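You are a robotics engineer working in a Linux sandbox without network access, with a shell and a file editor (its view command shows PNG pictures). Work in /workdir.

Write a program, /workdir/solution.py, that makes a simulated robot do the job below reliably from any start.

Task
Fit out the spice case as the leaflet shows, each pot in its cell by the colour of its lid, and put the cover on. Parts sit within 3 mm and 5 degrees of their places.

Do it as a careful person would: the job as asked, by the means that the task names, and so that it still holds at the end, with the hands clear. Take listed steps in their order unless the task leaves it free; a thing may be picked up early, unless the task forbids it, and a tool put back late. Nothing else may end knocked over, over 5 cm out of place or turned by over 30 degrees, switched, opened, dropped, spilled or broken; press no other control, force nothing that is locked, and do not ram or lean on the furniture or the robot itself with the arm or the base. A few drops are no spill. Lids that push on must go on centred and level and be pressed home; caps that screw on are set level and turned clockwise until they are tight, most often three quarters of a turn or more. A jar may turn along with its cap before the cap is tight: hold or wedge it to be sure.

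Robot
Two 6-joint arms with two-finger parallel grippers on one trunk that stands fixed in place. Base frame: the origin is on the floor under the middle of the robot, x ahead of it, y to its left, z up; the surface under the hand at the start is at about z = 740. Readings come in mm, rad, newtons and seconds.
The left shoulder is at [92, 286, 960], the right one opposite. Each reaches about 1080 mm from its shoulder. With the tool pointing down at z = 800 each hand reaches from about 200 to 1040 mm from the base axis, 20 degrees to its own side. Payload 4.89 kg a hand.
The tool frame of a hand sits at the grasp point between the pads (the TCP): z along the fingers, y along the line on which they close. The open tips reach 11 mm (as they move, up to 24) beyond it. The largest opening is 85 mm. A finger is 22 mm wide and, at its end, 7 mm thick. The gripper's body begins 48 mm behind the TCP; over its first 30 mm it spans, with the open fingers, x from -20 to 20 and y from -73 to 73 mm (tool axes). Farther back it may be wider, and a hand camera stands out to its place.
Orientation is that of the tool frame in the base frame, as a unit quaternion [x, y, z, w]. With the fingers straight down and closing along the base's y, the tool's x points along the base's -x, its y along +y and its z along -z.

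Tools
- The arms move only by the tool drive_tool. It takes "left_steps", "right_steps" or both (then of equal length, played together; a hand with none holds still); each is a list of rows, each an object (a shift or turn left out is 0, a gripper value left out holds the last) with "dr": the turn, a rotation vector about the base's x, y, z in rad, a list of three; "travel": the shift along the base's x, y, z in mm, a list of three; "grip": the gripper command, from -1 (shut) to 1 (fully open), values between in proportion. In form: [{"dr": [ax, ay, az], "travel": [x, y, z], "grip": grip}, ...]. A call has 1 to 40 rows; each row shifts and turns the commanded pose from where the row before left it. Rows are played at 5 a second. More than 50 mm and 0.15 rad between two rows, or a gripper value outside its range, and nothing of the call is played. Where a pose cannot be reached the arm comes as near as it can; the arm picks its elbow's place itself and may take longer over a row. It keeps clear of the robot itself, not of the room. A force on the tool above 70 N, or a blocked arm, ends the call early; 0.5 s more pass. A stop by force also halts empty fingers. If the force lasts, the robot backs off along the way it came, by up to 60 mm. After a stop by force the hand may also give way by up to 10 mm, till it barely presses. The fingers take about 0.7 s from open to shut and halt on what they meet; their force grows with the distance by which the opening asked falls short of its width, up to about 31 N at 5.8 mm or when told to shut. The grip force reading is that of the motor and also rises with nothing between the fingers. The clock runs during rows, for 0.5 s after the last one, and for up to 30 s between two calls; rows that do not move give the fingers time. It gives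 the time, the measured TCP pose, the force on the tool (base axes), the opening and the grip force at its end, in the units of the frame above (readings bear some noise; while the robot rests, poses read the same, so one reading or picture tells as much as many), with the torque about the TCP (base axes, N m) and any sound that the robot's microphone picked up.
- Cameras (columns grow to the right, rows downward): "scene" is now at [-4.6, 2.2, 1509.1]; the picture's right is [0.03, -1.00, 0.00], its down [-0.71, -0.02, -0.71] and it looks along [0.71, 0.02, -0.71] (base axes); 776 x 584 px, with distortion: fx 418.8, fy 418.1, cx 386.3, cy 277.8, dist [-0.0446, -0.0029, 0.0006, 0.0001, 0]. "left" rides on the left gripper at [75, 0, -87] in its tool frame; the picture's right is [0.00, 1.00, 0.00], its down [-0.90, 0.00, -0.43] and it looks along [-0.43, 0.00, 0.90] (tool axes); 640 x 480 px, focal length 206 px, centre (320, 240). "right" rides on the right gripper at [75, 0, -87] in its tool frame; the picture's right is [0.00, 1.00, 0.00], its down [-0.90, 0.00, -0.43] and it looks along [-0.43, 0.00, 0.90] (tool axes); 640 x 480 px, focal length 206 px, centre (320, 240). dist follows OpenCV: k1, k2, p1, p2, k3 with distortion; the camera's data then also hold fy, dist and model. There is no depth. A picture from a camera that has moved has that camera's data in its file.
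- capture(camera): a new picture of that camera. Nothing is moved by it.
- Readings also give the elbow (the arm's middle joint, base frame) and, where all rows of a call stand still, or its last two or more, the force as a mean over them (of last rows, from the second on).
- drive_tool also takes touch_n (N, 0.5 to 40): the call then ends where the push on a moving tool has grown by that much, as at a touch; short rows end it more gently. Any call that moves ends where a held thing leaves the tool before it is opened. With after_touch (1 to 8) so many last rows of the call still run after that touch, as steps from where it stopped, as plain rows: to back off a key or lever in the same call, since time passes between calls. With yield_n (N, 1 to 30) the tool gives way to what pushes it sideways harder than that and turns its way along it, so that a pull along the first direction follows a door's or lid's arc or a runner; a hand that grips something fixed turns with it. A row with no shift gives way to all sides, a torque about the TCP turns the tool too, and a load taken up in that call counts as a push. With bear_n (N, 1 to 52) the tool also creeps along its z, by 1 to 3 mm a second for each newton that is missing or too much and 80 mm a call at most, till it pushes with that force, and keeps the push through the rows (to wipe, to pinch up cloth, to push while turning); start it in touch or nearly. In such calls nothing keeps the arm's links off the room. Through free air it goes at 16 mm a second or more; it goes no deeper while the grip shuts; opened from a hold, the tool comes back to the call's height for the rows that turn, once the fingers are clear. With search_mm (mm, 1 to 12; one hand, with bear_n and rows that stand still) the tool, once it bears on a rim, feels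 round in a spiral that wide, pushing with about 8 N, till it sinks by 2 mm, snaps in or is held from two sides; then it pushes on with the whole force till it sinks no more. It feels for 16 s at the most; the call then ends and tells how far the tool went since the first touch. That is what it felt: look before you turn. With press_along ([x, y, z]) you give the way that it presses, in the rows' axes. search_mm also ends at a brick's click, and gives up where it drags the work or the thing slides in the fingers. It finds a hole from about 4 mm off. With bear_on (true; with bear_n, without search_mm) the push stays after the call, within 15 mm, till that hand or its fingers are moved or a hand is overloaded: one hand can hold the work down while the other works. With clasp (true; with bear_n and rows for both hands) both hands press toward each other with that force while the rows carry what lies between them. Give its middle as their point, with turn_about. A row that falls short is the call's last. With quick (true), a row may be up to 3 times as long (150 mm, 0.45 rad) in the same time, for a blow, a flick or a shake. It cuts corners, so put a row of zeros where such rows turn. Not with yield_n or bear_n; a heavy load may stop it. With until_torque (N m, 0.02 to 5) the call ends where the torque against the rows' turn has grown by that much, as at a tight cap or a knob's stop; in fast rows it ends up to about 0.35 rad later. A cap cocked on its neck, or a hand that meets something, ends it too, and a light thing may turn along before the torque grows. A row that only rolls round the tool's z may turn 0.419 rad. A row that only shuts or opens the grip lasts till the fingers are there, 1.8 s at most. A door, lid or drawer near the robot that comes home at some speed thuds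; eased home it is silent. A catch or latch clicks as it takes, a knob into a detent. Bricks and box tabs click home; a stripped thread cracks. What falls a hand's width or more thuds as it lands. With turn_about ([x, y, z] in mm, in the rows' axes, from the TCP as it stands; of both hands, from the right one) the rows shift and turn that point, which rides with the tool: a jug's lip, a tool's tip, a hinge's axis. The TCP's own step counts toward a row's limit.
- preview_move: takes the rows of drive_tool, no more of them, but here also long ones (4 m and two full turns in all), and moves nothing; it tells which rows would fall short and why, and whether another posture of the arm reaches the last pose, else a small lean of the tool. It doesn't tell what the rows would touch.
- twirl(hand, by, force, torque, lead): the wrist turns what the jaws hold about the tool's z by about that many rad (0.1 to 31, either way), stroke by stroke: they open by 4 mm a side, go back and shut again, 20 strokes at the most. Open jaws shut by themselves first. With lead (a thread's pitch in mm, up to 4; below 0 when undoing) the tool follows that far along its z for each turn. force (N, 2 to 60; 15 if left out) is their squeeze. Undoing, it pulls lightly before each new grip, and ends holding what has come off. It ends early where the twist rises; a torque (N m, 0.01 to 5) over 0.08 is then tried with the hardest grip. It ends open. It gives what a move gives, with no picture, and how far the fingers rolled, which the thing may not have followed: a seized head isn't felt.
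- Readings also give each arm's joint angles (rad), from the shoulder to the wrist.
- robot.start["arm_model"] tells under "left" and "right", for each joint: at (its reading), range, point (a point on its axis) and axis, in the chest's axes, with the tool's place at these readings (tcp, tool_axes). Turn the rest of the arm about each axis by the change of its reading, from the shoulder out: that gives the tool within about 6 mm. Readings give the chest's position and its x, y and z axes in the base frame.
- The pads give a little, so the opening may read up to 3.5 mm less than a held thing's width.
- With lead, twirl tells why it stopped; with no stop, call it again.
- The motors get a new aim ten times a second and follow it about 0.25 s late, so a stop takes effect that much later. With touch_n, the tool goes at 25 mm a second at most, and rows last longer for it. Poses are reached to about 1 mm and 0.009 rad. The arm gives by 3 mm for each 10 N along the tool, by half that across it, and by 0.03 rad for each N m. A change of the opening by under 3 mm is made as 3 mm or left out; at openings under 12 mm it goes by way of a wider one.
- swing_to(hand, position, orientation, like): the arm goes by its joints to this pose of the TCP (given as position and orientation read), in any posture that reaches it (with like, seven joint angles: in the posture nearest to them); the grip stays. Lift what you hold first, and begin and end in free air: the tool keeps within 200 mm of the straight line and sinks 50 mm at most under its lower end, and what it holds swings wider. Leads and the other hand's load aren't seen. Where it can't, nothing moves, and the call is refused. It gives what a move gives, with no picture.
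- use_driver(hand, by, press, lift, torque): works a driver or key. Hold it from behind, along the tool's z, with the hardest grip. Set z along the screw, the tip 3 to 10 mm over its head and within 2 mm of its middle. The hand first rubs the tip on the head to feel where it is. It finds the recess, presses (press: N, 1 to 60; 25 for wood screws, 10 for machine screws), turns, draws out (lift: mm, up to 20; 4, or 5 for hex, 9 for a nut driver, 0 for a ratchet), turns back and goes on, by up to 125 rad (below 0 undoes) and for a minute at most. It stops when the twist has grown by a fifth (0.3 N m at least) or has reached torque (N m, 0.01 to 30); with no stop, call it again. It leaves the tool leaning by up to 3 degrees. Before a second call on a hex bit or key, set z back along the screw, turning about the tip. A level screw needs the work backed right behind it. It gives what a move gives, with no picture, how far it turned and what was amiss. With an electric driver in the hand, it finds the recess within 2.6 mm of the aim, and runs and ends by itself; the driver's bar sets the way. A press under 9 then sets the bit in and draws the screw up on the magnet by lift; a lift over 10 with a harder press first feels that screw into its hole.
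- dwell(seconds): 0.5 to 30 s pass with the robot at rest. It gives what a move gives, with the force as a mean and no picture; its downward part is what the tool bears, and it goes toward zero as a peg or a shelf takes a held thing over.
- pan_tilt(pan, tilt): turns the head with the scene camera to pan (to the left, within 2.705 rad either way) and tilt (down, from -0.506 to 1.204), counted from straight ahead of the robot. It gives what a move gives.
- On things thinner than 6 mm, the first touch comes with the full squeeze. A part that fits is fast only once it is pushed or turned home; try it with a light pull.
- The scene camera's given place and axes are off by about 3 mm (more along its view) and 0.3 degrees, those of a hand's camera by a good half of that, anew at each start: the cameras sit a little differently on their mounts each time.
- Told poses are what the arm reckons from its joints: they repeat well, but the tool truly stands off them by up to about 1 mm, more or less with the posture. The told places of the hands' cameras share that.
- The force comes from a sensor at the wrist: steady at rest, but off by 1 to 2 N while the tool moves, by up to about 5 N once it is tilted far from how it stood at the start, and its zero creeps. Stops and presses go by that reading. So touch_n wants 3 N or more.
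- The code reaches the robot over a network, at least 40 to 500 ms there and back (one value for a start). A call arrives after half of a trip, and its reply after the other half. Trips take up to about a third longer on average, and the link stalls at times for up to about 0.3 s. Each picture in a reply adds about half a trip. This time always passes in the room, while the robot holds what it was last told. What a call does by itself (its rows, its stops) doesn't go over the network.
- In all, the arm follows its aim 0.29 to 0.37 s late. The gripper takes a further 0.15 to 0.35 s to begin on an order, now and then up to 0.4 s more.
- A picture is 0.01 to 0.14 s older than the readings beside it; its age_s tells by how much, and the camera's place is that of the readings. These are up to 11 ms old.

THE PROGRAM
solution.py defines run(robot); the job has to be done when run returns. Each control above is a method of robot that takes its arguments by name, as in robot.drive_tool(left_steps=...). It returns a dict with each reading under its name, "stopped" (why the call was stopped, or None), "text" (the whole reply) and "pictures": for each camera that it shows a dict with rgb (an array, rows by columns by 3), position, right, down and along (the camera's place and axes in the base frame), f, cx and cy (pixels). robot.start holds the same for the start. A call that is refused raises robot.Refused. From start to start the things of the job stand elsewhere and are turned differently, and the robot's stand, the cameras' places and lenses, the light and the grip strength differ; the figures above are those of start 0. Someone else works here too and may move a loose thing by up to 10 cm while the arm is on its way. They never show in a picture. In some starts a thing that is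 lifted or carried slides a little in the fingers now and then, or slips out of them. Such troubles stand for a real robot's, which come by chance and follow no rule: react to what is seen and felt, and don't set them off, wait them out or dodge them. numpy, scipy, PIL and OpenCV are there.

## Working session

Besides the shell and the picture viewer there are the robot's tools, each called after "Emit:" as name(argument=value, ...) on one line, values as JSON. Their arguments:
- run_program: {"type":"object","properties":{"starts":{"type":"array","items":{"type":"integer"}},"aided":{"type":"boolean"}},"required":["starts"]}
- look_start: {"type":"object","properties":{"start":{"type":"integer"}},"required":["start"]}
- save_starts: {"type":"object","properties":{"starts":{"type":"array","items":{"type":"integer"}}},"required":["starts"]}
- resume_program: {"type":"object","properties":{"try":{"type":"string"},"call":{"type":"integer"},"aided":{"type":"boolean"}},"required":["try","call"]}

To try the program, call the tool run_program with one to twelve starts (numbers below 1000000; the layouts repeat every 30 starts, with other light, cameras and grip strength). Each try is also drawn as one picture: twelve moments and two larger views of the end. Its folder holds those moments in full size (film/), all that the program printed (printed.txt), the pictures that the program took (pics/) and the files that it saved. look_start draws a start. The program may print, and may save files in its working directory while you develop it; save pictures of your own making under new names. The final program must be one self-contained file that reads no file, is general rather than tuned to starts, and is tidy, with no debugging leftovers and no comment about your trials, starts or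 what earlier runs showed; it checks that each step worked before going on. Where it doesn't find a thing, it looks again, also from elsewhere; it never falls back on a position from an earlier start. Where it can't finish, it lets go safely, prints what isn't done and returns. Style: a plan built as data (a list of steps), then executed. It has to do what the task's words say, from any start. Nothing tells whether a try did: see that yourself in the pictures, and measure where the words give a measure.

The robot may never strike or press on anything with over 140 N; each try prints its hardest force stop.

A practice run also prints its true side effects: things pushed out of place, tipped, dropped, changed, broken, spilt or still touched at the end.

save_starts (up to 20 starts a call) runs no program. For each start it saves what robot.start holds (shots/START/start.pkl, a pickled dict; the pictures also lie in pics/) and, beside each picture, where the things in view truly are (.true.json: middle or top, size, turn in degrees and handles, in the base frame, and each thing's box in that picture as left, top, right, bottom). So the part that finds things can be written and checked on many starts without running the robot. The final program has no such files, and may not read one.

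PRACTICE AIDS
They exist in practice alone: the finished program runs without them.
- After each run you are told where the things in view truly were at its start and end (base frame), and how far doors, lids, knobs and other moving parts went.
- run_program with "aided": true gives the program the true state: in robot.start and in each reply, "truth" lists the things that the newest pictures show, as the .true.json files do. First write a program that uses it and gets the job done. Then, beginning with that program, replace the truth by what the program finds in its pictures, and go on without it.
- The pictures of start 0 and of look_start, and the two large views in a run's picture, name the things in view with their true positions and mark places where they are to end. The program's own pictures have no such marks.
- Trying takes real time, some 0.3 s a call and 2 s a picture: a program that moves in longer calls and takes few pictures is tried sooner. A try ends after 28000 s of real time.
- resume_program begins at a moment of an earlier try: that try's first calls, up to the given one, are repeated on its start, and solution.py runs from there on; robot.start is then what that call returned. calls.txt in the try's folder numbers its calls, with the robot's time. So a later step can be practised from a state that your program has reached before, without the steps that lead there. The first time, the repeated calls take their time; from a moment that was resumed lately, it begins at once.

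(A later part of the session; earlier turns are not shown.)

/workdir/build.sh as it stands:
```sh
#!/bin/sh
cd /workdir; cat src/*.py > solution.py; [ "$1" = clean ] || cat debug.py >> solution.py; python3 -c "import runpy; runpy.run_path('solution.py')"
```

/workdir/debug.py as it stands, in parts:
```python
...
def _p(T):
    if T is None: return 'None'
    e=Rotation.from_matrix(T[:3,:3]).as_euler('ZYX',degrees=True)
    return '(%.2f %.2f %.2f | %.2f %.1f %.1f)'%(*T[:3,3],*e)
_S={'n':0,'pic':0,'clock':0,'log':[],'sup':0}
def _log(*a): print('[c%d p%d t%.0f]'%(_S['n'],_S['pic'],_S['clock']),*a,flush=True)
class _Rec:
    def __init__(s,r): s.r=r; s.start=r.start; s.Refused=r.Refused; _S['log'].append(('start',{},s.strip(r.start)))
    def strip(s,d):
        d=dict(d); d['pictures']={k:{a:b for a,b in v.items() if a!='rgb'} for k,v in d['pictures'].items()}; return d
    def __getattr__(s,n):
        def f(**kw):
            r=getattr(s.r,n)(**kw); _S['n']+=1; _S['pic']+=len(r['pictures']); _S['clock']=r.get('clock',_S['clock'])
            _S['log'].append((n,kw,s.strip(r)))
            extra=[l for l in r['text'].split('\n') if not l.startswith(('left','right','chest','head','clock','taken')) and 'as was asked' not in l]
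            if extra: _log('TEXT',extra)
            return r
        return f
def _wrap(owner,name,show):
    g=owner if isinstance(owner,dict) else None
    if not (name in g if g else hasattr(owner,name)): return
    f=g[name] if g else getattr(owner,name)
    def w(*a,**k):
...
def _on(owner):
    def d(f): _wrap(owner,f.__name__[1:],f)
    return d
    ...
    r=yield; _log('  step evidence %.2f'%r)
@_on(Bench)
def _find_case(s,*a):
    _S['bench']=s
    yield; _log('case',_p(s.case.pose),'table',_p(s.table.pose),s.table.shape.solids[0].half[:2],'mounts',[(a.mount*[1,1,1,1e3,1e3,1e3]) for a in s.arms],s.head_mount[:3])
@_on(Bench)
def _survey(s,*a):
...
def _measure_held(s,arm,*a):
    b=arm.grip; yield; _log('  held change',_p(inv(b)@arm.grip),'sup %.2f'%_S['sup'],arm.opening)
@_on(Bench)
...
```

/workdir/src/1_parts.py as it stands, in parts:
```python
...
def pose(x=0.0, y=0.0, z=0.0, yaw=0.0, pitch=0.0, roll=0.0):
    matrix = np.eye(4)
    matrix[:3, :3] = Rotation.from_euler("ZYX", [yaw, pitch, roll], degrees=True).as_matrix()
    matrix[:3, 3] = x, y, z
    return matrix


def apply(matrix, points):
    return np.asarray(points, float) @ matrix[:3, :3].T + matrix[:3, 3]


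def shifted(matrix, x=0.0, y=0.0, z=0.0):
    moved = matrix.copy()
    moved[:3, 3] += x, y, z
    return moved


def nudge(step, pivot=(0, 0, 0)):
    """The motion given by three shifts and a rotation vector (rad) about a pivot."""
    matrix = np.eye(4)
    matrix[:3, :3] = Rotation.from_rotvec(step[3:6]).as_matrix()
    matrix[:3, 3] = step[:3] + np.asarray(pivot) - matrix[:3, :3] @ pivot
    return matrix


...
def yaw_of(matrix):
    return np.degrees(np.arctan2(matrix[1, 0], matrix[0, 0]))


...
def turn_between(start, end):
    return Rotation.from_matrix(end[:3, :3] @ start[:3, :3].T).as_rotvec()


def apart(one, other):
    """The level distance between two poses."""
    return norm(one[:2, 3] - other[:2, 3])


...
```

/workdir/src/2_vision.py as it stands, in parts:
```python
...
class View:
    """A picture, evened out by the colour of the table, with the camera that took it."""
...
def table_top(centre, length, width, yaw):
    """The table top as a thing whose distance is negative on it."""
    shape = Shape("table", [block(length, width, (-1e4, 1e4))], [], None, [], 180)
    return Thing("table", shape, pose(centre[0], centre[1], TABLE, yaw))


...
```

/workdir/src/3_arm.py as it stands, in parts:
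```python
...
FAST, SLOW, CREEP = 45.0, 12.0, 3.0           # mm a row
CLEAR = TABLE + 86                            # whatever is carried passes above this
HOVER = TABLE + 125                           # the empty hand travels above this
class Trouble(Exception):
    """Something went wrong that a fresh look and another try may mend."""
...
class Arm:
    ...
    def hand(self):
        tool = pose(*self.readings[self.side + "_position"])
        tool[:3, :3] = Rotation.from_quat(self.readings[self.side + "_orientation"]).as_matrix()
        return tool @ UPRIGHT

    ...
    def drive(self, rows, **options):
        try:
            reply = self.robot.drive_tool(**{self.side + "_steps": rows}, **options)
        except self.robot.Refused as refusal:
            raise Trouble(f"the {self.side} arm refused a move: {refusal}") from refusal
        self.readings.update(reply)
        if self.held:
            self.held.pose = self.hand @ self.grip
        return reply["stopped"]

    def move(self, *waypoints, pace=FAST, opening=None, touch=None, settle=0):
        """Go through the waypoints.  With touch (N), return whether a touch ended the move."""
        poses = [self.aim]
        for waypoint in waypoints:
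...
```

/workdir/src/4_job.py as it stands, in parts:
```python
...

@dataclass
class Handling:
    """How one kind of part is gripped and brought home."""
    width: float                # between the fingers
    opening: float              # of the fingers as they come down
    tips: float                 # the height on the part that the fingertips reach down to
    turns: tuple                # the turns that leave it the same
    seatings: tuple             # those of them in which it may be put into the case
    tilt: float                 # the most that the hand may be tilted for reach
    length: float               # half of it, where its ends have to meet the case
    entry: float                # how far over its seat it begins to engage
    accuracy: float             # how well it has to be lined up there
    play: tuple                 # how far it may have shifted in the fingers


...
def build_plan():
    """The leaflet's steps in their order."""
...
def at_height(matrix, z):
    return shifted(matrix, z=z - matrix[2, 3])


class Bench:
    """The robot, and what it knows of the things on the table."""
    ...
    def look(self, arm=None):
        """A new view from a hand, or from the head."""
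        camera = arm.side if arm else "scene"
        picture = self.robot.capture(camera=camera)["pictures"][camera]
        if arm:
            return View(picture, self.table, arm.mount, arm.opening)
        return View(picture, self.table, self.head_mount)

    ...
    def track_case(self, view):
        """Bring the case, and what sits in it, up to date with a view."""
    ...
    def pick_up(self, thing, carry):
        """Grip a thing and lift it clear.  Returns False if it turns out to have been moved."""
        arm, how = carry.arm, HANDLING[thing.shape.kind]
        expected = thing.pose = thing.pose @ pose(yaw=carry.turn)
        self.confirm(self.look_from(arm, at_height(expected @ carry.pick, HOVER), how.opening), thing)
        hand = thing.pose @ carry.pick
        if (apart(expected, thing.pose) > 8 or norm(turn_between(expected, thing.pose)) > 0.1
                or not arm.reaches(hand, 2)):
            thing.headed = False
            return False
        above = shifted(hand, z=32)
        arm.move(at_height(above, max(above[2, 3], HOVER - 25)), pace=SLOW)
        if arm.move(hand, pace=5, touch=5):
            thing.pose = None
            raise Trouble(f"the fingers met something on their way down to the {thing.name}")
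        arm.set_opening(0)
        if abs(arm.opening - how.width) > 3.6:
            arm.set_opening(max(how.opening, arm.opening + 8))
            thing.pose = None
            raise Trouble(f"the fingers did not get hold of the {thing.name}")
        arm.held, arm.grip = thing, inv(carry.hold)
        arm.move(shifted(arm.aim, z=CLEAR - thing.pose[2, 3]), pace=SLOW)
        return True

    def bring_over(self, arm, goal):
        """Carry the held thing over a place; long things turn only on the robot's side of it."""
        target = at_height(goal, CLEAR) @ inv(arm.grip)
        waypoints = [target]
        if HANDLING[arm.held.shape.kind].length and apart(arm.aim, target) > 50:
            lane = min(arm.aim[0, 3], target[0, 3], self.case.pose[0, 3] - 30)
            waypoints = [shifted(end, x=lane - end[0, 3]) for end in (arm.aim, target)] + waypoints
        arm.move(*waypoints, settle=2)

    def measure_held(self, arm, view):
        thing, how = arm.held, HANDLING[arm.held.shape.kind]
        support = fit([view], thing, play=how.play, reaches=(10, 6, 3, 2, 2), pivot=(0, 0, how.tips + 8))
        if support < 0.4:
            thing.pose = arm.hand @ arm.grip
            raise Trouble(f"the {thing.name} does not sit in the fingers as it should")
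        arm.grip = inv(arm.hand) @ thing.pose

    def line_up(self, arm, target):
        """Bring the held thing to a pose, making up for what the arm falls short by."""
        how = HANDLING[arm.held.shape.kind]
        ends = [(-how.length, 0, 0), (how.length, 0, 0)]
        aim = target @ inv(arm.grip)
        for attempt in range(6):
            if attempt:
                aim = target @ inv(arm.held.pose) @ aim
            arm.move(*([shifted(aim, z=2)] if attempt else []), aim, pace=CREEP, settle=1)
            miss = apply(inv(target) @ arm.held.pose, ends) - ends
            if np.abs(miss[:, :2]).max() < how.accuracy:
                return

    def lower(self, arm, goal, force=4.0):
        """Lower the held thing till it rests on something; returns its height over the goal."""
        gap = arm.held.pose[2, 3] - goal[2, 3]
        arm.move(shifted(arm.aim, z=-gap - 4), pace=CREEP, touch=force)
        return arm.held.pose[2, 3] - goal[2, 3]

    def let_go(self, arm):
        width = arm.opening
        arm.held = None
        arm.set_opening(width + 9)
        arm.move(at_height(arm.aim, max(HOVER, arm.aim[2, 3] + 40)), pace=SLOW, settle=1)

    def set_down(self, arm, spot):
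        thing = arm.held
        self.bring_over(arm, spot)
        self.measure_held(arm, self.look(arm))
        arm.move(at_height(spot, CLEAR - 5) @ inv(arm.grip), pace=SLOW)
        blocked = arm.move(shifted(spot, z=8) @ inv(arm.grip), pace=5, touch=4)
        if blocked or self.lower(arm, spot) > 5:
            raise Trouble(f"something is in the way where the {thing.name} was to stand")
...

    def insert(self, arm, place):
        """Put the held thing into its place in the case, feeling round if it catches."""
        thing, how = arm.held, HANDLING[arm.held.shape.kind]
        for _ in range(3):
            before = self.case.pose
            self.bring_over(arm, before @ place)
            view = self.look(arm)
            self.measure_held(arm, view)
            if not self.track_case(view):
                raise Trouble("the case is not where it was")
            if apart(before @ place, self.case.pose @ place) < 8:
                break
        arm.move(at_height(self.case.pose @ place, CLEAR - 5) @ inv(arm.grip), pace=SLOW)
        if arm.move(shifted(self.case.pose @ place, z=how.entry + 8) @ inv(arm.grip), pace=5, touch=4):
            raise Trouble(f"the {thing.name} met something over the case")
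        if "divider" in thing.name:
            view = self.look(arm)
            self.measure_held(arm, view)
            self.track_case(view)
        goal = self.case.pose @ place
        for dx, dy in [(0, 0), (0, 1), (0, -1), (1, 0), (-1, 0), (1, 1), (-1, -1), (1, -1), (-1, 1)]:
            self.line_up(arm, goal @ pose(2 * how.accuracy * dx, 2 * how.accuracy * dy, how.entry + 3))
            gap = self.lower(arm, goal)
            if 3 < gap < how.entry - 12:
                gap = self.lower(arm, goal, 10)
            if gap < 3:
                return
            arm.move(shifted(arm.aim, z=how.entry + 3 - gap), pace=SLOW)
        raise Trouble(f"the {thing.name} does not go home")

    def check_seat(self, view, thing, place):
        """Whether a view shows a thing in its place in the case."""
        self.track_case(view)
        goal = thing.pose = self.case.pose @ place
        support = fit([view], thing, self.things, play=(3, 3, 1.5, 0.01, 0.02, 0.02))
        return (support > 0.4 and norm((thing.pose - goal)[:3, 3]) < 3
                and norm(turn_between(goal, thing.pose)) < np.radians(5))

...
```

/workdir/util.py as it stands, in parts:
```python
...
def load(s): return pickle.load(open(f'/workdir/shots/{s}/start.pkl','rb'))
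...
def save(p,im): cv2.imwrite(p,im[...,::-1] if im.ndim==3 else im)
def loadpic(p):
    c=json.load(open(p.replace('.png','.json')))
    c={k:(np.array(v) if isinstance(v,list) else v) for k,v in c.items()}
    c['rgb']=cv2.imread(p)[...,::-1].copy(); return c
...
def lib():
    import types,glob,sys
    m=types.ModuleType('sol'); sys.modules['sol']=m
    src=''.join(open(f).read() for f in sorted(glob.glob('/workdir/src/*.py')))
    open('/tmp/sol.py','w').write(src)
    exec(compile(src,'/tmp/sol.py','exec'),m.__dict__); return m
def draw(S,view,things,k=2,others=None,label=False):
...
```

Emit:
resume_program(try="007_start2", call=44, aided=true)

```text
start 2: the program ran to its end; ended at 214 s after 50 calls; force stops 0; side effects: caddy long is still touched; picture: runs/008_start2/film.png
truly, at the start (base frame, mm): spice case middle [634.0, -86.0, 766.0], turned 159.0 degrees; long divider middle [699.0, 190.0, 776.0], turned -72.0 degrees; long divider middle [729.0, 200.0, 776.0], turned -72.0 degrees; long divider middle [759.0, 210.0, 776.0], turned -72.0 degrees; short divider middle [433.0, -311.0, 776.0], turned -112.0 degrees; short divider middle [463.0, -324.0, 776.0], turned -112.0 degrees; short divider middle [493.0, -336.0, 776.0], turned -112.0 degrees; paprika pot middle [605.0, 211.0, 773.0], turned -177.0 degrees; saffron pot middle [731.0, 457.0, 773.0], turned 40.0 degrees; turmeric pot middle [445.0, 234.0, 773.0], turned -122.0 degrees; cardamom pot middle [609.0, 426.0, 773.0], turned -73.0 degrees; fennel pot middle [419.0, 337.0, 773.0], turned 21.0 degrees; juniper pot middle [510.0, 113.0, 773.0], turned -104.0 degrees; sumac pot middle [520.0, 285.0, 773.0], turned -90.0 degrees; mace pot middle [515.0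, 349.0, 773.0], turned -107.0 degrees; clove pot middle [429.0, 141.0, 773.0], turned -119.0 degrees
truly, at the end (base frame, mm): spice case middle [635.0, -86.0, 766.0], turned 159.0 degrees; long divider middle [618.0, -131.0, 805.0], turned -21.0 degrees; long divider middle [729.0, 200.0, 776.0], turned -72.0 degrees; long divider middle [759.0, 210.0, 776.0], turned -72.0 degrees; short divider middle [433.0, -311.0, 776.0], turned -112.0 degrees; short divider middle [463.0, -324.0, 776.0], turned -112.0 degrees; short divider middle [493.0, -336.0, 776.0], turned -112.0 degrees; paprika pot middle [605.0, 211.0, 773.0], turned -177.0 degrees; turmeric pot middle [445.0, 234.0, 773.0], turned -122.0 degrees; juniper pot middle [510.0, 113.0, 773.0], turned -104.0 degrees; clove pot middle [429.0, 141.0, 773.0], turned -119.0 degrees; ginger pot middle [606.0, 105.0, 773.0], turned 106.0 degrees; vanilla tube middle [444.0, -32.0, 764.0], turned -93.0 degrees; clear cover middle [704.0, -415.0, 777.0], turned 107.0 degrees; tube rest middle [445.0, -32.0, 753.0], turned -3.0 degrees; short divider rack middle [463.0, -324.0, 754.0], turned -112.0 degrees
```

```bash
cd /workdir && cat runs/008_start2/printed.txt | cut -c1-200
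```

```text
off (0, 0, 0) [0. 0. 0.] [0.182, 0.983, 0.003, -0.011] [-0.  -0.2  0.2] [0.03 0.   0.01] 
  down [-0.3 -0.2 -8.8] [0.182, 0.983, 0.003, -0.011] [ 0.3 -0.4  0.2] [0.05 0.04 0.02] 
  up [ 0.1 -0.6 -0.1] [0.182, 0.983, 0.003, -0.011] [ 0.3 -0.3  0.1] [ 0.04  0.05 -0.01] 
off (0, 1, 0) [-0.2  0.6 -0.4] [0.182, 0.983, 0.003, -0.011] [-0.1 -0.4 -0.5] [ 0.05 -0.   -0.01] 
  down [-0.4  0.3 -9.2] [0.183, 0.983, 0.003, -0.011] [ 0.2 -0.9  0.2] [0.09 0.05 0.  ] 
  up [-0.5  0.4  0.3] [0.182, 0.983, 0.003, -0.011] [ 0.1 -0.3 -0.7] [ 0.04  0.03 -0.01] 
off (0, 1.8, 0) [-0.5  1.5  0.1] [0.182, 0.983, 0.003, -0.011] [ 0.5  0.1 -0.3] [-0.01  0.07  0.  ] 
  down [-0.4  1.1 -7.3] [0.181, 0.983, 0.003, -0.015] [-0.7 -0.5  3.2] [ 0.03 -0.16  0.08] 
  up [-0.   1.2  0.6] [0.182, 0.983, 0.003, -0.011] [ 0.1 -0.8 -0.1] [ 0.11  0.01 -0.01] 
off (0, -1.8, 0) [-0.1 -1.7  0.7] [0.185, 0.983, 0.001, -0.011] [0.8 1.6 0.7] [ 0.09  0.14 -0.18] 
  down [-0.3 -1.7 -6.8] [0.185, 0.983, 0.003, -0.015] [-1.1  0.6  4. ] [ 0.08 -0.26 -0.16] 
  up [-0.3 -1.9  0.5] [0.182, 0.983, 0.003, -0.011] [ 0.1 -0.4 -0.2] [ 0.06  0.02 -0.02] 
off (0, 2.6, 0) [0.4 2.4 1. ] [0.182, 0.983, 0.003, -0.009] [-0.6 -1.1  0.7] [0.11 0.08 0.01] 
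  down [ 0.1  2.5 -2.5] [0.182, 0.983, 0.001, -0.01] [ 2.9 -1.4  9.9] [0.03 0.23 0.03] 
  up [0.3 2.5 0.9] [0.182, 0.983, 0.001, -0.013] [ 0.4 -0.6 -0.3] [0.08 0.07 0.  ] 
off (0, 0, 0.8) [ 0.1 -0.3  0.9] [0.175, 0.984, 0.001, -0.013] [-0.1 -0.1 -0.5] [ 0.02 -0.    0.  ] 
  down [-0.2 -0.2 -2.7] [0.175, 0.985, 0.001, -0.01] [ 3.2 -1.7  9.4] [0.04 0.14 0.02] 
  up [-0.3 -0.1  1.2] [0.174, 0.985, 0.001, -0.011] [ 0.2 -0.6 -0.4] [ 0.07  0.05 -0.01] 
off (0, 1.2, 0.7) [0.5 0.6 0.8] [0.175, 0.984, 0.001, -0.011] [-0.1 -0.3 -0.5] [ 0.04 -0.02  0.  ] 
  down [-0.2  0.8 -6.7] [0.175, 0.984, 0.002, -0.015] [-1.  -0.2  2.7] [ 0.03 -0.2   0.02] 
  up [0.4 0.6 1. ] [0.175, 0.984, 0.001, -0.011] [ 0.1 -0.4 -0.6] [0.05 0.02 0.  ] 
offx 1 [ 0.6 -0.2  1. ] [0.18, 0.984, 0.001, -0.011] [ 0.4  0.1 -0.5] [-0.02  0.07  0.  ] 
  down [  0.4  -0.3 -14.9] [0.18, 0.984, 0.002, -0.013] [ 0.5 -0.4  0.8] [ 0.04 -0.01  0.  ] 
  up [ 0.8 -0.4  1. ] [0.18, 0.984, 0.001, -0.012] [ 0.1 -0.4 -0.6] [ 0.07  0.03 -0.02] 
offx -1 [-0.4 -0.7  0.9] [0.18, 0.984, 0.001, -0.012] [ 0.2 -0.5 -0.1] [0.06 0.03 0.  ] 
  down [ -1.4  -0.3 -13.2] [0.18, 0.984, 0.0, -0.007] [ 1.3 -0.8  3.2] [ 0.    0.24 -0.03] 
  up [-1.2 -0.6  0.9] [0.18, 0.984, 0.001, -0.011] [ 0.1 -0.1 -0.5] [ 0.01  0.01 -0.01] 
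offx 1.8 [ 1.7 -0.6  0.9] [0.18, 0.984, 0.001, -0.011] [ 0.5 -0.4 -0.3] [0.04 0.06 0.  ] 
  down [  1.8  -0.3 -14.3] [0.18, 0.984, 0.002, -0.015] [-1.4 -0.2  3.1] [-0.   -0.22 -0.01] 
  up [ 2.1 -0.4  0.8] [0.18, 0.984, 0.001, -0.011] [ 0.5 -0.5 -0.3] [ 0.06  0.08 -0.02] 
offx -1.8 [-2.1 -0.5  0.6] [0.18, 0.984, 0.001, -0.011] [-0.   0.1  0.1] [ 0.    0.   -0.01] 
  down [ -2.3  -0.2 -13.5] [0.18, 0.984, 0.0, -0.007] [ 1.5 -1.1  3.2] [ 0.04  0.28 -0.03] 
  up [-2.2 -0.4  0.3] [0.18, 0.984, 0.001, -0.011] [ 0.7  0.2 -0.2] [-0.02  0.1  -0.02] 
offx 2.8 [ 2.3 -0.5  1. ] [0.18, 0.984, 0.001, -0.011] [ 0.1 -0.2  0.2] [0.02 0.01 0.  ] 
  down [  2.4  -0.6 -14.4] [0.18, 0.984, 0.002, -0.015] [-1.1 -0.7  2.5] [ 0.05 -0.19 -0.01] 
  up [ 2.6 -0.5 -0.1] [0.18, 0.984, 0.001, -0.011] [ 0.7  0.3 -0.6] [-0.03  0.1  -0.01] 
                                                                                                                                                                                                        
```

```bash
cd /workdir && python3 - <<'E'
import pickle,numpy as np,util
from scipy.spatial.transform import Rotation as R
np.set_printoptions(precision=2,suppress=True,linewidth=200)
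def T(r,s):
    M=np.eye(4);M[:3,:3]=R.from_quat(r[s+'_orientation']).as_matrix();M[:3,3]=r[s+'_position'];return M
def C(p):
    M=np.eye(4);M[:3]=np.array([p[k] for k in('right','down','along','position')]).T;return M
L=pickle.load(open('/workdir/runs/007_start2/calls.pkl','rb'))
last=L[0][2]
for i,(n,kw,r) in enumerate(L):
    if 'left_position' in r: last=r
    for s in('left','right'):
        if s in r['pictures']:
            M=np.linalg.inv(T(last,s))@C(r['pictures'][s]); print(i,s,M[:3,3],R.from_matrix(M[:3,:3]).as_euler('ZYX',degrees=True))
for k in range(5):
    r=util.load(k)
    for s in('left','right'):
        M=np.linalg.inv(T(r,s))@C(r['pictures'][s]); print(k,s,M[:3,3],R.from_matrix(M[:3,:3]).as_euler('ZYX',degrees=True),r['pictures'][s]['f'])
print(r['arm_model']['left']['tool_axes'],r['arm_model']['left']['tcp'],r['left_orientation'],r['left_position'])
E
```

```text
0 left [ 74.77   1.   -86.25] [ 90.03  -0.01 -25.56]
0 right [ 75.03   0.45 -87.85] [ 89.99  -0.02 -25.51]
5 right [ 75.04   0.53 -87.65] [ 90.07  -0.04 -25.64]
7 right [ 74.92   0.38 -87.31] [ 89.95   0.18 -25.48]
9 right [ 74.89   0.62 -87.38] [ 90.    -0.02 -25.56]
11 right [ 74.94   0.46 -87.47] [ 90.06  -0.09 -25.44]
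14 left [ 74.3    1.02 -85.84] [ 90.02   0.04 -25.47]
16 left [ 74.81   0.64 -86.13] [ 89.99   0.1  -25.41]
18 left [ 74.47   0.86 -85.96] [ 89.98   0.12 -25.52]
20 left [ 74.59   0.79 -85.96] [ 90.06  -0.08 -25.57]
22 left [ 74.69   0.74 -86.27] [ 90.08   0.01 -25.5 ]
24 left [ 74.87   0.78 -86.02] [ 90.07   0.08 -25.61]
27 right [ 74.89  -0.19 -87.77] [ 89.95   0.1  -25.64]
29 right [ 74.78   0.48 -87.42] [ 89.94  -0.06 -25.53]
33 left [ 75.05   1.1  -85.88] [ 89.98   0.02 -25.58]
39 left [ 75.13   0.91 -86.11] [ 89.99  -0.05 -25.58]
42 left [ 74.69   0.95 -86.  ] [ 90.05   0.05 -25.59]
48 left [ 74.69   0.37 -86.18] [ 89.96   0.07 -25.5 ]
50 left [ 75.     0.93 -86.06] [ 89.98   0.09 -25.49]
56 left [ 74.61   0.77 -85.95] [ 90.01   0.02 -25.56]
59 left [ 74.66   0.93 -86.2 ] [ 90.01   0.06 -25.6 ]
69 left [ 74.68   1.17 -86.1 ] [ 90.03   0.04 -25.59]
71 left [ 74.42   0.94 -86.38] [ 90.06   0.07 -25.44]
77 left [ 74.74   0.76 -86.25] [ 90.1    0.05 -25.55]
80 left [ 74.4   0.8 -86.1] [ 90.     0.09 -25.5 ]
149 left [ 74.65   0.59 -85.89] [ 89.96   0.11 -25.63]
151 left [ 74.72   0.78 -85.99] [ 89.96   0.1  -25.63]
0 left [ 74.43   0.75 -86.15] [ 89.99  -0.01 -25.54] 206.3
0 right [ 74.88   0.38 -87.65] [ 90.05  -0.05 -25.6 ] 206.3
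1 left [ 74.5   0.7 -86. ] [ 90.03  -0.04 -25.45] 206.3
1 right [ 75.03   0.45 -87.55] [ 90.02  -0.01 -25.41] 206.3
2 left [ 74.77   1.   -86.25] [ 90.03  -0.01 -25.56] 206.3
2 right [ 75.03   0.45 -87.85] [ 89.99  -0.02 -25.51] 206.3
3 left [ 74.6   0.9 -86. ] [ 90.05  -0.04 -25.46] 206.3
3 right [ 74.7   0.3 -87.4] [ 90.05   0.01 -25.48] 206.3
4 left [ 74.7   0.6 -86.3] [ 89.99   0.   -25.47] 206.3
4 right [ 74.8    0.32 -87.7 ] [ 90.02   0.05 -25.49] 206.3
[[-1.0, -0.0007, 0.0007], [-0.0007, 1.0, -0.0003], [-0.0007, -0.0003, -1.0]] [655.6, 201.9, 42.6] [0.0, 1.0, 0.0, 0.0] [655.7, 201.9, 1002.4]
```

```bash
cd /workdir && python3 - <<'E'
import re
p='src/4_job.py'; s=open(p).read()
a=s.index('    accuracy: float'); b=s.index('@dataclass\nclass Step')
s=s[:a]+'''    clearance: float            # by how much it may be off there
    play: tuple                 # how far it may have shifted in the fingers
    catches: tuple = ()         # heights over its seat at which to feel along a direction


ALONG, ACROSS = np.array([1, 0]), np.array([0, 1])
DIVIDER_PLAY = (8, 0.4, 3, 0.003, 0.05, 0.005)
HANDLING = {
    "long divider": Handling(8, 22, 10, (0, 180), (0, 180), 30, 105, 36, 0.5, DIVIDER_PLAY,
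                             ((31, ACROSS), (22, ALONG))),
    "short divider": Handling(8, 22, 10, (0,), (0,), 25, 81, 36, 0.5, DIVIDER_PLAY,
                              ((31, ACROSS), (22, ALONG), (11, ALONG))),
    "pot": Handling(42, 56, 43, tuple(range(0, 360, 15)), (45, 135, 225, 315), 15, 0, 36, 1.2,
                    (5, 1, 3, 0.003, 0.03, 1e-4)),
    "tube": Handling(24, 38, 3, (0, 180), (0, 180), 10, 75, 14, 1.0, (10, 1, 3, 1e-4, 0.03, 0.01)),
    "cover": Handling(28, 50, 52, (0, 180), (0, 180), 15, 110, 8, 0.7,
                      (3, 1, 3, 0.01, 0.03, 0.05)),
}


'''+s[b:]
a=s.index('    def measure_held'); b=s.index('    def let_go')
s=s[:a]+'''    def measure_held(self, arm, view):
        """See how a thing sits in the fingers, where it may have slid down or swung."""
        thing, how = arm.held, HANDLING[arm.held.shape.kind]
        expected, pivot = arm.hand @ arm.grip, (0, 0, how.tips + 12)

        def attempt(start, play, reaches):
            thing.pose = start
            return fit([view], thing, play=play, reaches=reaches, pivot=pivot), thing.pose

        support, place = attempt(expected, how.play * np.array([1, 1, 0.05, 1, 1, 1]), (6, 3, 2, 2))
        for slide, swing in product((-5, 0, 5, 10, 15, 20), (0, -0.12, 0.12)):
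            start = shifted(expected, z=-slide) @ nudge(np.array([0, 0, 0, 0, swing, 0]), pivot)
            other_support, other = attempt(start, how.play, (12, 6, 3, 2, 2))
            if other_support > support + 0.03:
                support, place = other_support - 0.03, other
        thing.pose = place if support > 0.4 else expected
        arm.grip = inv(arm.hand) @ thing.pose
        if support <= 0.4:
            raise Trouble(f"the {thing.name} does not sit in the fingers as it should")

    def line_up(self, arm, target):
        """Bring the held thing to a pose, making up for what the arm falls short by."""
        how = HANDLING[arm.held.shape.kind]
        ends = [(-how.length, 0, 0), (how.length, 0, 0)]
        wanted = target @ inv(arm.grip)
        arm.move(wanted, pace=CREEP, settle=3)
        for _ in range(2):
            miss = apply(inv(target) @ arm.held.pose, ends) - ends
            if np.abs(miss[:, :2]).max() > 0.7 * how.clearance:
                lack = np.concatenate([(wanted - arm.hand)[:3, 3], turn_between(arm.hand, wanted)])
                aim = nudge(0.6 * lack, wanted[:3, 3]) @ arm.aim
                arm.move(shifted(aim, z=2), aim, pace=CREEP, settle=3)

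    def feel_in(self, arm, goal, height, direction, free_force, free_moment):
        """Lower a divider to a height over its seat; if it catches, shift it till it drops in."""
        middle = shifted(arm.aim, z=goal[2, 3] + height - arm.held.pose[2, 3])
        for shift in (0, 0.8, -0.8, 1.6, -1.6, 2.4, -2.4):
            if arm.move(shifted(middle, *goal[:2, :2] @ direction * shift), pace=CREEP, touch=14,
                        settle=4):
                return False
            tipping = (arm.moment - free_moment) @ goal[:3, 1]
            if (arm.force - free_force)[2] + 10 * abs(tipping) < 2.6:
                return True
        return False

    def lower(self, arm, goal):
        """Lower the held thing till it rests on something; returns its height over the goal."""
        arm.move(shifted(arm.aim, z=goal[2, 3] - arm.held.pose[2, 3] - 6), pace=CREEP, touch=6)
        return arm.held.pose[2, 3] - goal[2, 3]

'''+s[b:]
a=s.index('    def insert'); b=s.index('    def check_seat')
s=s[:a]+'''    def sight(self, arm):
        """Measure the held thing and the case in one picture."""
        view = self.look(arm)
        self.measure_held(arm, view)
        if not self.track_case(view):
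            raise Trouble("the case is not where it was")

    def insert(self, arm, place):
        """Put the held thing into its place in the case, starting afresh if it catches."""
        thing, how = arm.held, HANDLING[arm.held.shape.kind]
        for shift in [(0, 0)] * 3 + [(0, 1), (0, -1), (1, 0), (-1, 0), (0, 0)]:
            goal = self.case.pose @ place
            self.bring_over(arm, goal)
            self.sight(arm)
            if apart(goal, self.case.pose @ place) > 8:
                continue
            goal = self.case.pose @ place
            arm.move(at_height(goal, CLEAR - 15) @ inv(arm.grip), pace=SLOW)
            if arm.move(shifted(goal, z=how.entry + 8) @ inv(arm.grip), pace=5, touch=4):
                continue
            self.sight(arm)
            if apart(goal, self.case.pose @ place) > 5:
                continue
            goal = self.case.pose @ place
            self.line_up(arm, goal @ pose(*1.5 * how.clearance * np.array(shift), how.entry + 3))
            free = arm.force, arm.moment
            if all(self.feel_in(arm, goal, *catch, *free) for catch in how.catches):
                if abs(self.lower(arm, goal)) < 2:
                    return
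            self.sight(arm)
            if thing.pose[2, 3] - goal[2, 3] < how.entry / 4 and self.lower(arm, goal) < how.entry / 4:
                return
        raise Trouble(f"the {thing.name} does not go home")

'''+s[b:]
s=s.replace('''        target = at_height(goal, CLEAR) @ inv(arm.grip)
        waypoints = [target]
''','''        if arm.held.pose[2, 3] < CLEAR - 10:
            arm.move(shifted(arm.aim, z=CLEAR - arm.held.pose[2, 3]), pace=SLOW)
        target = at_height(goal, CLEAR) @ inv(arm.grip)
        waypoints = [target]
''')
s=s.replace('''        arm.held, arm.grip = thing, inv(carry.hold)
        arm.move(shifted(arm.aim, z=CLEAR - thing.pose[2, 3]), pace=SLOW)
''','''        off = (inv(thing.pose) @ arm.hand - carry.pick)[:3, 3]
        arm.held, arm.grip = thing, inv(shifted(carry.hold, x=off[0], z=off[2]))
''')
open(p,'w').write(s)
p='src/3_arm.py'; s=open(p).read()
s=s.replace("CLEAR = TABLE + 86 ","CLEAR = TABLE + 96 ")
s=s.replace('''        if self.held:
            self.held.pose = self.hand @ self.grip
''','''        if self.held:
            self.held.pose = self.hand @ self.grip
            if self.opening < 3 or "left the" in (reply["stopped"] or ""):
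                lost, self.held, self.aim = self.held, None, self.hand
                lost.pose = None
                raise Trouble(f"the {lost.name} slipped out of the fingers")
''')
open(p,'w').write(s)
p='debug.py'; s=open(p).read()
s=s.replace('''            if extra: _log('TEXT',extra)
''','''            if extra: _log('TEXT',extra)
            for t in r.get('truth') or []:
                c=np.array(t.get('centre',t.get('middle',[0,0,0]))); k=_S.setdefault('tr',{}).setdefault(t['name'],[])
                if not any(norm(c-o)<2.5 for o in k):
                    if k and ('divider' not in t['name'] or len(k)>2): _log('      TRUTH',t['name'],c,t.get('turn_deg',t.get('turn')),t.get('size'))
                    k.append(c)
''')
s=s.replace('''@_on(Bench)
def _set_down''','''@_on(Bench)
def _feel_in(s,arm,g,h,d,f,m):
    n=_S['n']; r=yield; _log('  felt',h,r,_p(inv(g)@arm.held.pose),' '.join('%.1f/%.2f'%((np.array(x[2][arm.side+'_wrist_force'])-f)[2],(np.array(x[2][arm.side+'_moment'])-m)@g[:3,1]) for x in _S['log'][n+1:]))
@_on(Bench)
def _set_down''')
s=s.replace("'sup %.2f'%_S['sup'],arm.opening)","arm.opening,'at',_p(arm.held.pose))")
open(p,'w').write(s)
import pickle
L=pickle.load(open('/workdir/runs/007_start2/calls.pkl','rb'))
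print(L[80][2]['truth'][:3], L[80][2].keys(), L[79][2].keys())
E
```

```text
[{'name': 'spice case', 'centre': [635.0, -86.0, 766.0], 'size': [228.0, 217.0, 52.0], 'yaw': 159.0, 'tilt': 0, 'foot_top_z': [740.0, 792.0]}, {'name': 'long divider', 'centre': [618.0, -130.0, 766.0], 'size': [211.0, 8.0, 36.0], 'yaw': -21.0, 'tilt': 0, 'foot_top_z': [748.0, 784.0]}, {'name': 'long divider', 'centre': [637.0, -81.0, 766.0], 'size': [211.0, 8.0, 36.0], 'yaw': -21.0, 'tilt': 0, 'foot_top_z': [748.0, 784.0]}] dict_keys(['stopped', 'text', 'taken', 'truth', 'pictures']) dict_keys(['stopped', 'text', 'clock', 'left_position', 'left_orientation', 'left_wrist_force', 'left_moment', 'left_grip_width', 'left_grip_force', 'left_joint angles', 'left_elbow', 'right_position', 'right_orientation', 'right_wrist_force', 'right_moment', 'right_grip_width', 'right_grip_force', 'right_joint angles', 'right_elbow', "left joints allow a turn about the tool's z of", 'chest position', 'chest axes', 'head pan, tilt', 'truth', 'pictures'])
```

```bash
cd /workdir && python3 - <<'E'
p='debug.py'; s=open(p).read()
s=s.replace("t.get('turn_deg',t.get('turn')),t.get('size'))","t.get('yaw'),'tilt',t.get('tilt'))")
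s=s.replace('''            r=getattr(s.r,n)(**kw);''','''            st=_state(_S['bench']) if 'bench' in _S else None
            r=getattr(s.r,n)(**kw);''')
s=s.replace("_S['log'].append((n,kw,s.strip(r)))","_S['log'].append((n,kw,s.strip(r),st))")
s=s.replace("class _Rec:",'''def _state(b):
    ts=[b.case]+b.parts
    return dict(things=[(None if t.pose is None else t.pose.copy(),t.fitted,t.headed) for t in ts],
        arms=[(a.mount.copy(),ts.index(a.held) if a.held else None,a.grip,a.aim) for a in b.arms],
        table=(b.table.pose[:2,3],*(2*b.table.shape.solids[0].half[:2]),yaw_of(b.table.pose)),head=b.head_mount.copy())
class _Rec:''')
s=s.replace("if not any(norm(c-o)<2.5 for o in k):","""b=_S.get('bench')
                mine=[x for x in (b.things if b else []) if x.shape.kind.split()[-1] in t['name']]
                if any(norm((apply(x.pose,(0,0,t['size'][2]/2))-c))<2.5 for x in mine) and k: continue
                if not any(norm(c-o)<2.5 for o in k):""")
open(p,'w').write(s)
open('util.py','a').write('''
def put_state(S,b,st):
    ts=[b.case]+b.parts
    for t,(p,f,h) in zip(ts,st['things']): t.pose,t.fitted,t.headed=p,f,h
    for a,(m,h,g,aim) in zip(b.arms,st['arms']): a.mount[:]=m; a.held=None if h is None else ts[h]; a.grip=g; a.aim=aim
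    b.table=S.table_top(*st['table']); b.head_mount[:]=st['head']
class Run:
    def __init__(s,n):
        import glob
        s.dir=glob.glob('/workdir/runs/%03d_*'%n)[0]; s.L=pickle.load(open(s.dir+'/calls.pkl','rb'))
        files=[f for f in sorted(glob.glob(s.dir+'/pics/*.png'),key=lambda f:int(f.split('/')[-1].split('_')[0])) if '/000_' not in f]
        s.pic=dict(zip([i for i,e in enumerate(s.L) if i and e[2]['pictures']],files))
    def bench(s,S,call):
        """bench as it was before the call, and the view that the call returned"""
        class R: start=dict(s.L[0][2]); Refused=Exception
        b=S.Bench(R,S.build_plan()); put_state(S,b,s.L[call][3])
        for e in s.L[1:call]: b.arms[0].readings.update(e[2])
        if call not in s.pic: return b,None,None
        cam=s.L[call][1]['camera']; arm={'left':b.arms[0],'right':b.arms[1],'scene':None}[cam]
        R.capture=lambda camera: {'pictures':{camera:loadpic(s.pic[call])}}
        return b,arm,b.look(arm)
''')
E
cat > t3.py <<'E'
import util,pickle,numpy as np,time
from scipy.spatial.transform import Rotation
S=util.lib(); np.set_printoptions(precision=2,suppress=True,linewidth=200)
def _p(T):
    e=Rotation.from_matrix(T[:3,:3]).as_euler('ZYX',degrees=True)
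    return '(%.2f %.2f %.2f | %.2f %.1f %.1f)'%(*T[:3,3],*e)
R=util.Run(7); L=R.L
class Rb: start=L[0][2]
b=S.Bench(Rb,S.build_plan()); b.table=S.table_top((738,-44),735,1300,0); arm=b.arms[0]; arm.mount[:]=[-1.05,1.79,-6.7,-2.27e-3,0.11e-3,1.58e-3]
for c in (39,42,56,59,77,80,149,151):
    for e in L[1:c]: arm.readings.update(e[2])
    arm.held=b.parts[0]; g=arm.grip=S.pose(z=-38)
    v=S.View(util.loadpic(R.pic[c]),b.table,arm.mount,8)
    t=time.time(); b.measure_held(arm,v); print(c,_p(np.linalg.inv(g)@arm.grip),time.time()-t)
E
python3 t3.py
```

```text
39 (3.40 0.03 6.35 | 0.01 -6.5 -0.0) 0.13637804985046387
42 (1.20 0.16 -2.95 | -0.03 0.4 -0.0) 0.13527131080627441
56 (1.72 -0.25 0.01 | -0.23 -0.3 0.0) 0.13467764854431152
59 (1.50 0.15 -0.01 | -0.06 0.1 -0.0) 0.1376650333404541
77 (1.08 -0.41 -0.01 | -0.29 -0.7 0.0) 0.13505840301513672
80 (1.40 0.05 -0.38 | 0.01 -0.9 -0.0) 0.13498687744140625
149 (3.77 -0.04 1.57 | 0.12 -10.4 -0.0) 0.13402843475341797
151 (4.17 -0.05 1.93 | -0.04 -8.7 0.0) 0.13443803787231445
```

```bash
cd /workdir && cat >> t3.py <<'E'
import cv2
ims=[]
for c,g in ((39,S.pose(1.5,z=-38)),(42,S.pose(1.5,z=-38)),(77,S.pose(1.3,z=-38)),(80,S.pose(1.3,z=-38)),(149,S.pose(1.3,z=-51.5)),(151,S.pose(1.3,z=-51.5))):
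    for e in L[1:c]: arm.readings.update(e[2])
    print(c,_p(arm.hand),[t for t in L[c][2]['truth'] if t['name']=='long divider' and t['centre'][2]>780])
    v=S.View(util.loadpic(R.pic[c]),b.table,arm.mount,8)
    arm.held.pose=arm.hand@g
    ims.append(util.draw(S,v,[arm.held],k=4)[160:1560,1160:1400])
util.save('/tmp/m.png',np.hstack(ims))
E
python3 t3.py
```

```text
39 (3.40 0.03 6.35 | 0.01 -6.5 -0.0) 0.13932085037231445
42 (1.20 0.16 -2.95 | -0.03 0.4 -0.0) 0.13629508018493652
56 (1.72 -0.25 0.01 | -0.23 -0.3 0.0) 0.1368269920349121
59 (1.50 0.15 -0.01 | -0.06 0.1 -0.0) 0.13774681091308594
77 (1.08 -0.41 -0.01 | -0.29 -0.7 0.0) 0.1361980438232422
80 (1.40 0.05 -0.38 | 0.01 -0.9 -0.0) 0.13518857955932617
149 (3.77 -0.04 1.57 | 0.12 -10.4 -0.0) 0.13721585273742676
151 (4.17 -0.05 1.93 | -0.04 -8.7 0.0) 0.13431167602539062
39 (618.90 -129.60 866.40 | -21.56 0.2 -0.0) [{'name': 'long divider', 'centre': [621.0, -130.0, 845.0], 'size': [211.0, 8.0, 36.0], 'yaw': -22.0, 'tilt': 0, 'foot_top_z': [826.0, 863.0]}]
42 (615.60 -128.10 833.60 | -20.98 0.9 0.2) [{'name': 'long divider', 'centre': [617.0, -129.0, 812.0], 'size': [211.0, 8.0, 36.0], 'yaw': -21.0, 'tilt': 1, 'foot_top_z': [792.0, 831.0]}]
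77 (654.50 -29.40 863.90 | -20.87 0.1 -0.0) [{'name': 'long divider', 'centre': [656.0, -30.0, 844.0], 'size': [211.0, 8.0, 36.0], 'yaw': -21.0, 'tilt': 0, 'foot_top_z': [826.0, 862.0]}]
80 (653.80 -29.60 830.20 | -20.98 0.5 -0.2) [{'name': 'long divider', 'centre': [655.0, -30.0, 810.0], 'size': [211.0, 8.0, 36.0], 'yaw': -21.0, 'tilt': 1, 'foot_top_z': [791.0, 829.0]}]
149 (654.10 -30.30 825.30 | -21.21 0.6 -0.4) [{'name': 'long divider', 'centre': [655.0, -31.0, 806.0], 'size': [211.0, 8.0, 36.0], 'yaw': -21.0, 'tilt': 8, 'foot_top_z': [774.0, 837.0]}]
151 (654.10 -30.20 865.60 | -21.21 0.6 -0.4) [{'name': 'long divider', 'centre': [655.0, -31.0, 846.0], 'size': [211.0, 8.0, 36.0], 'yaw': -21.0, 'tilt': 8, 'foot_top_z': [814.0, 878.0]}]
```

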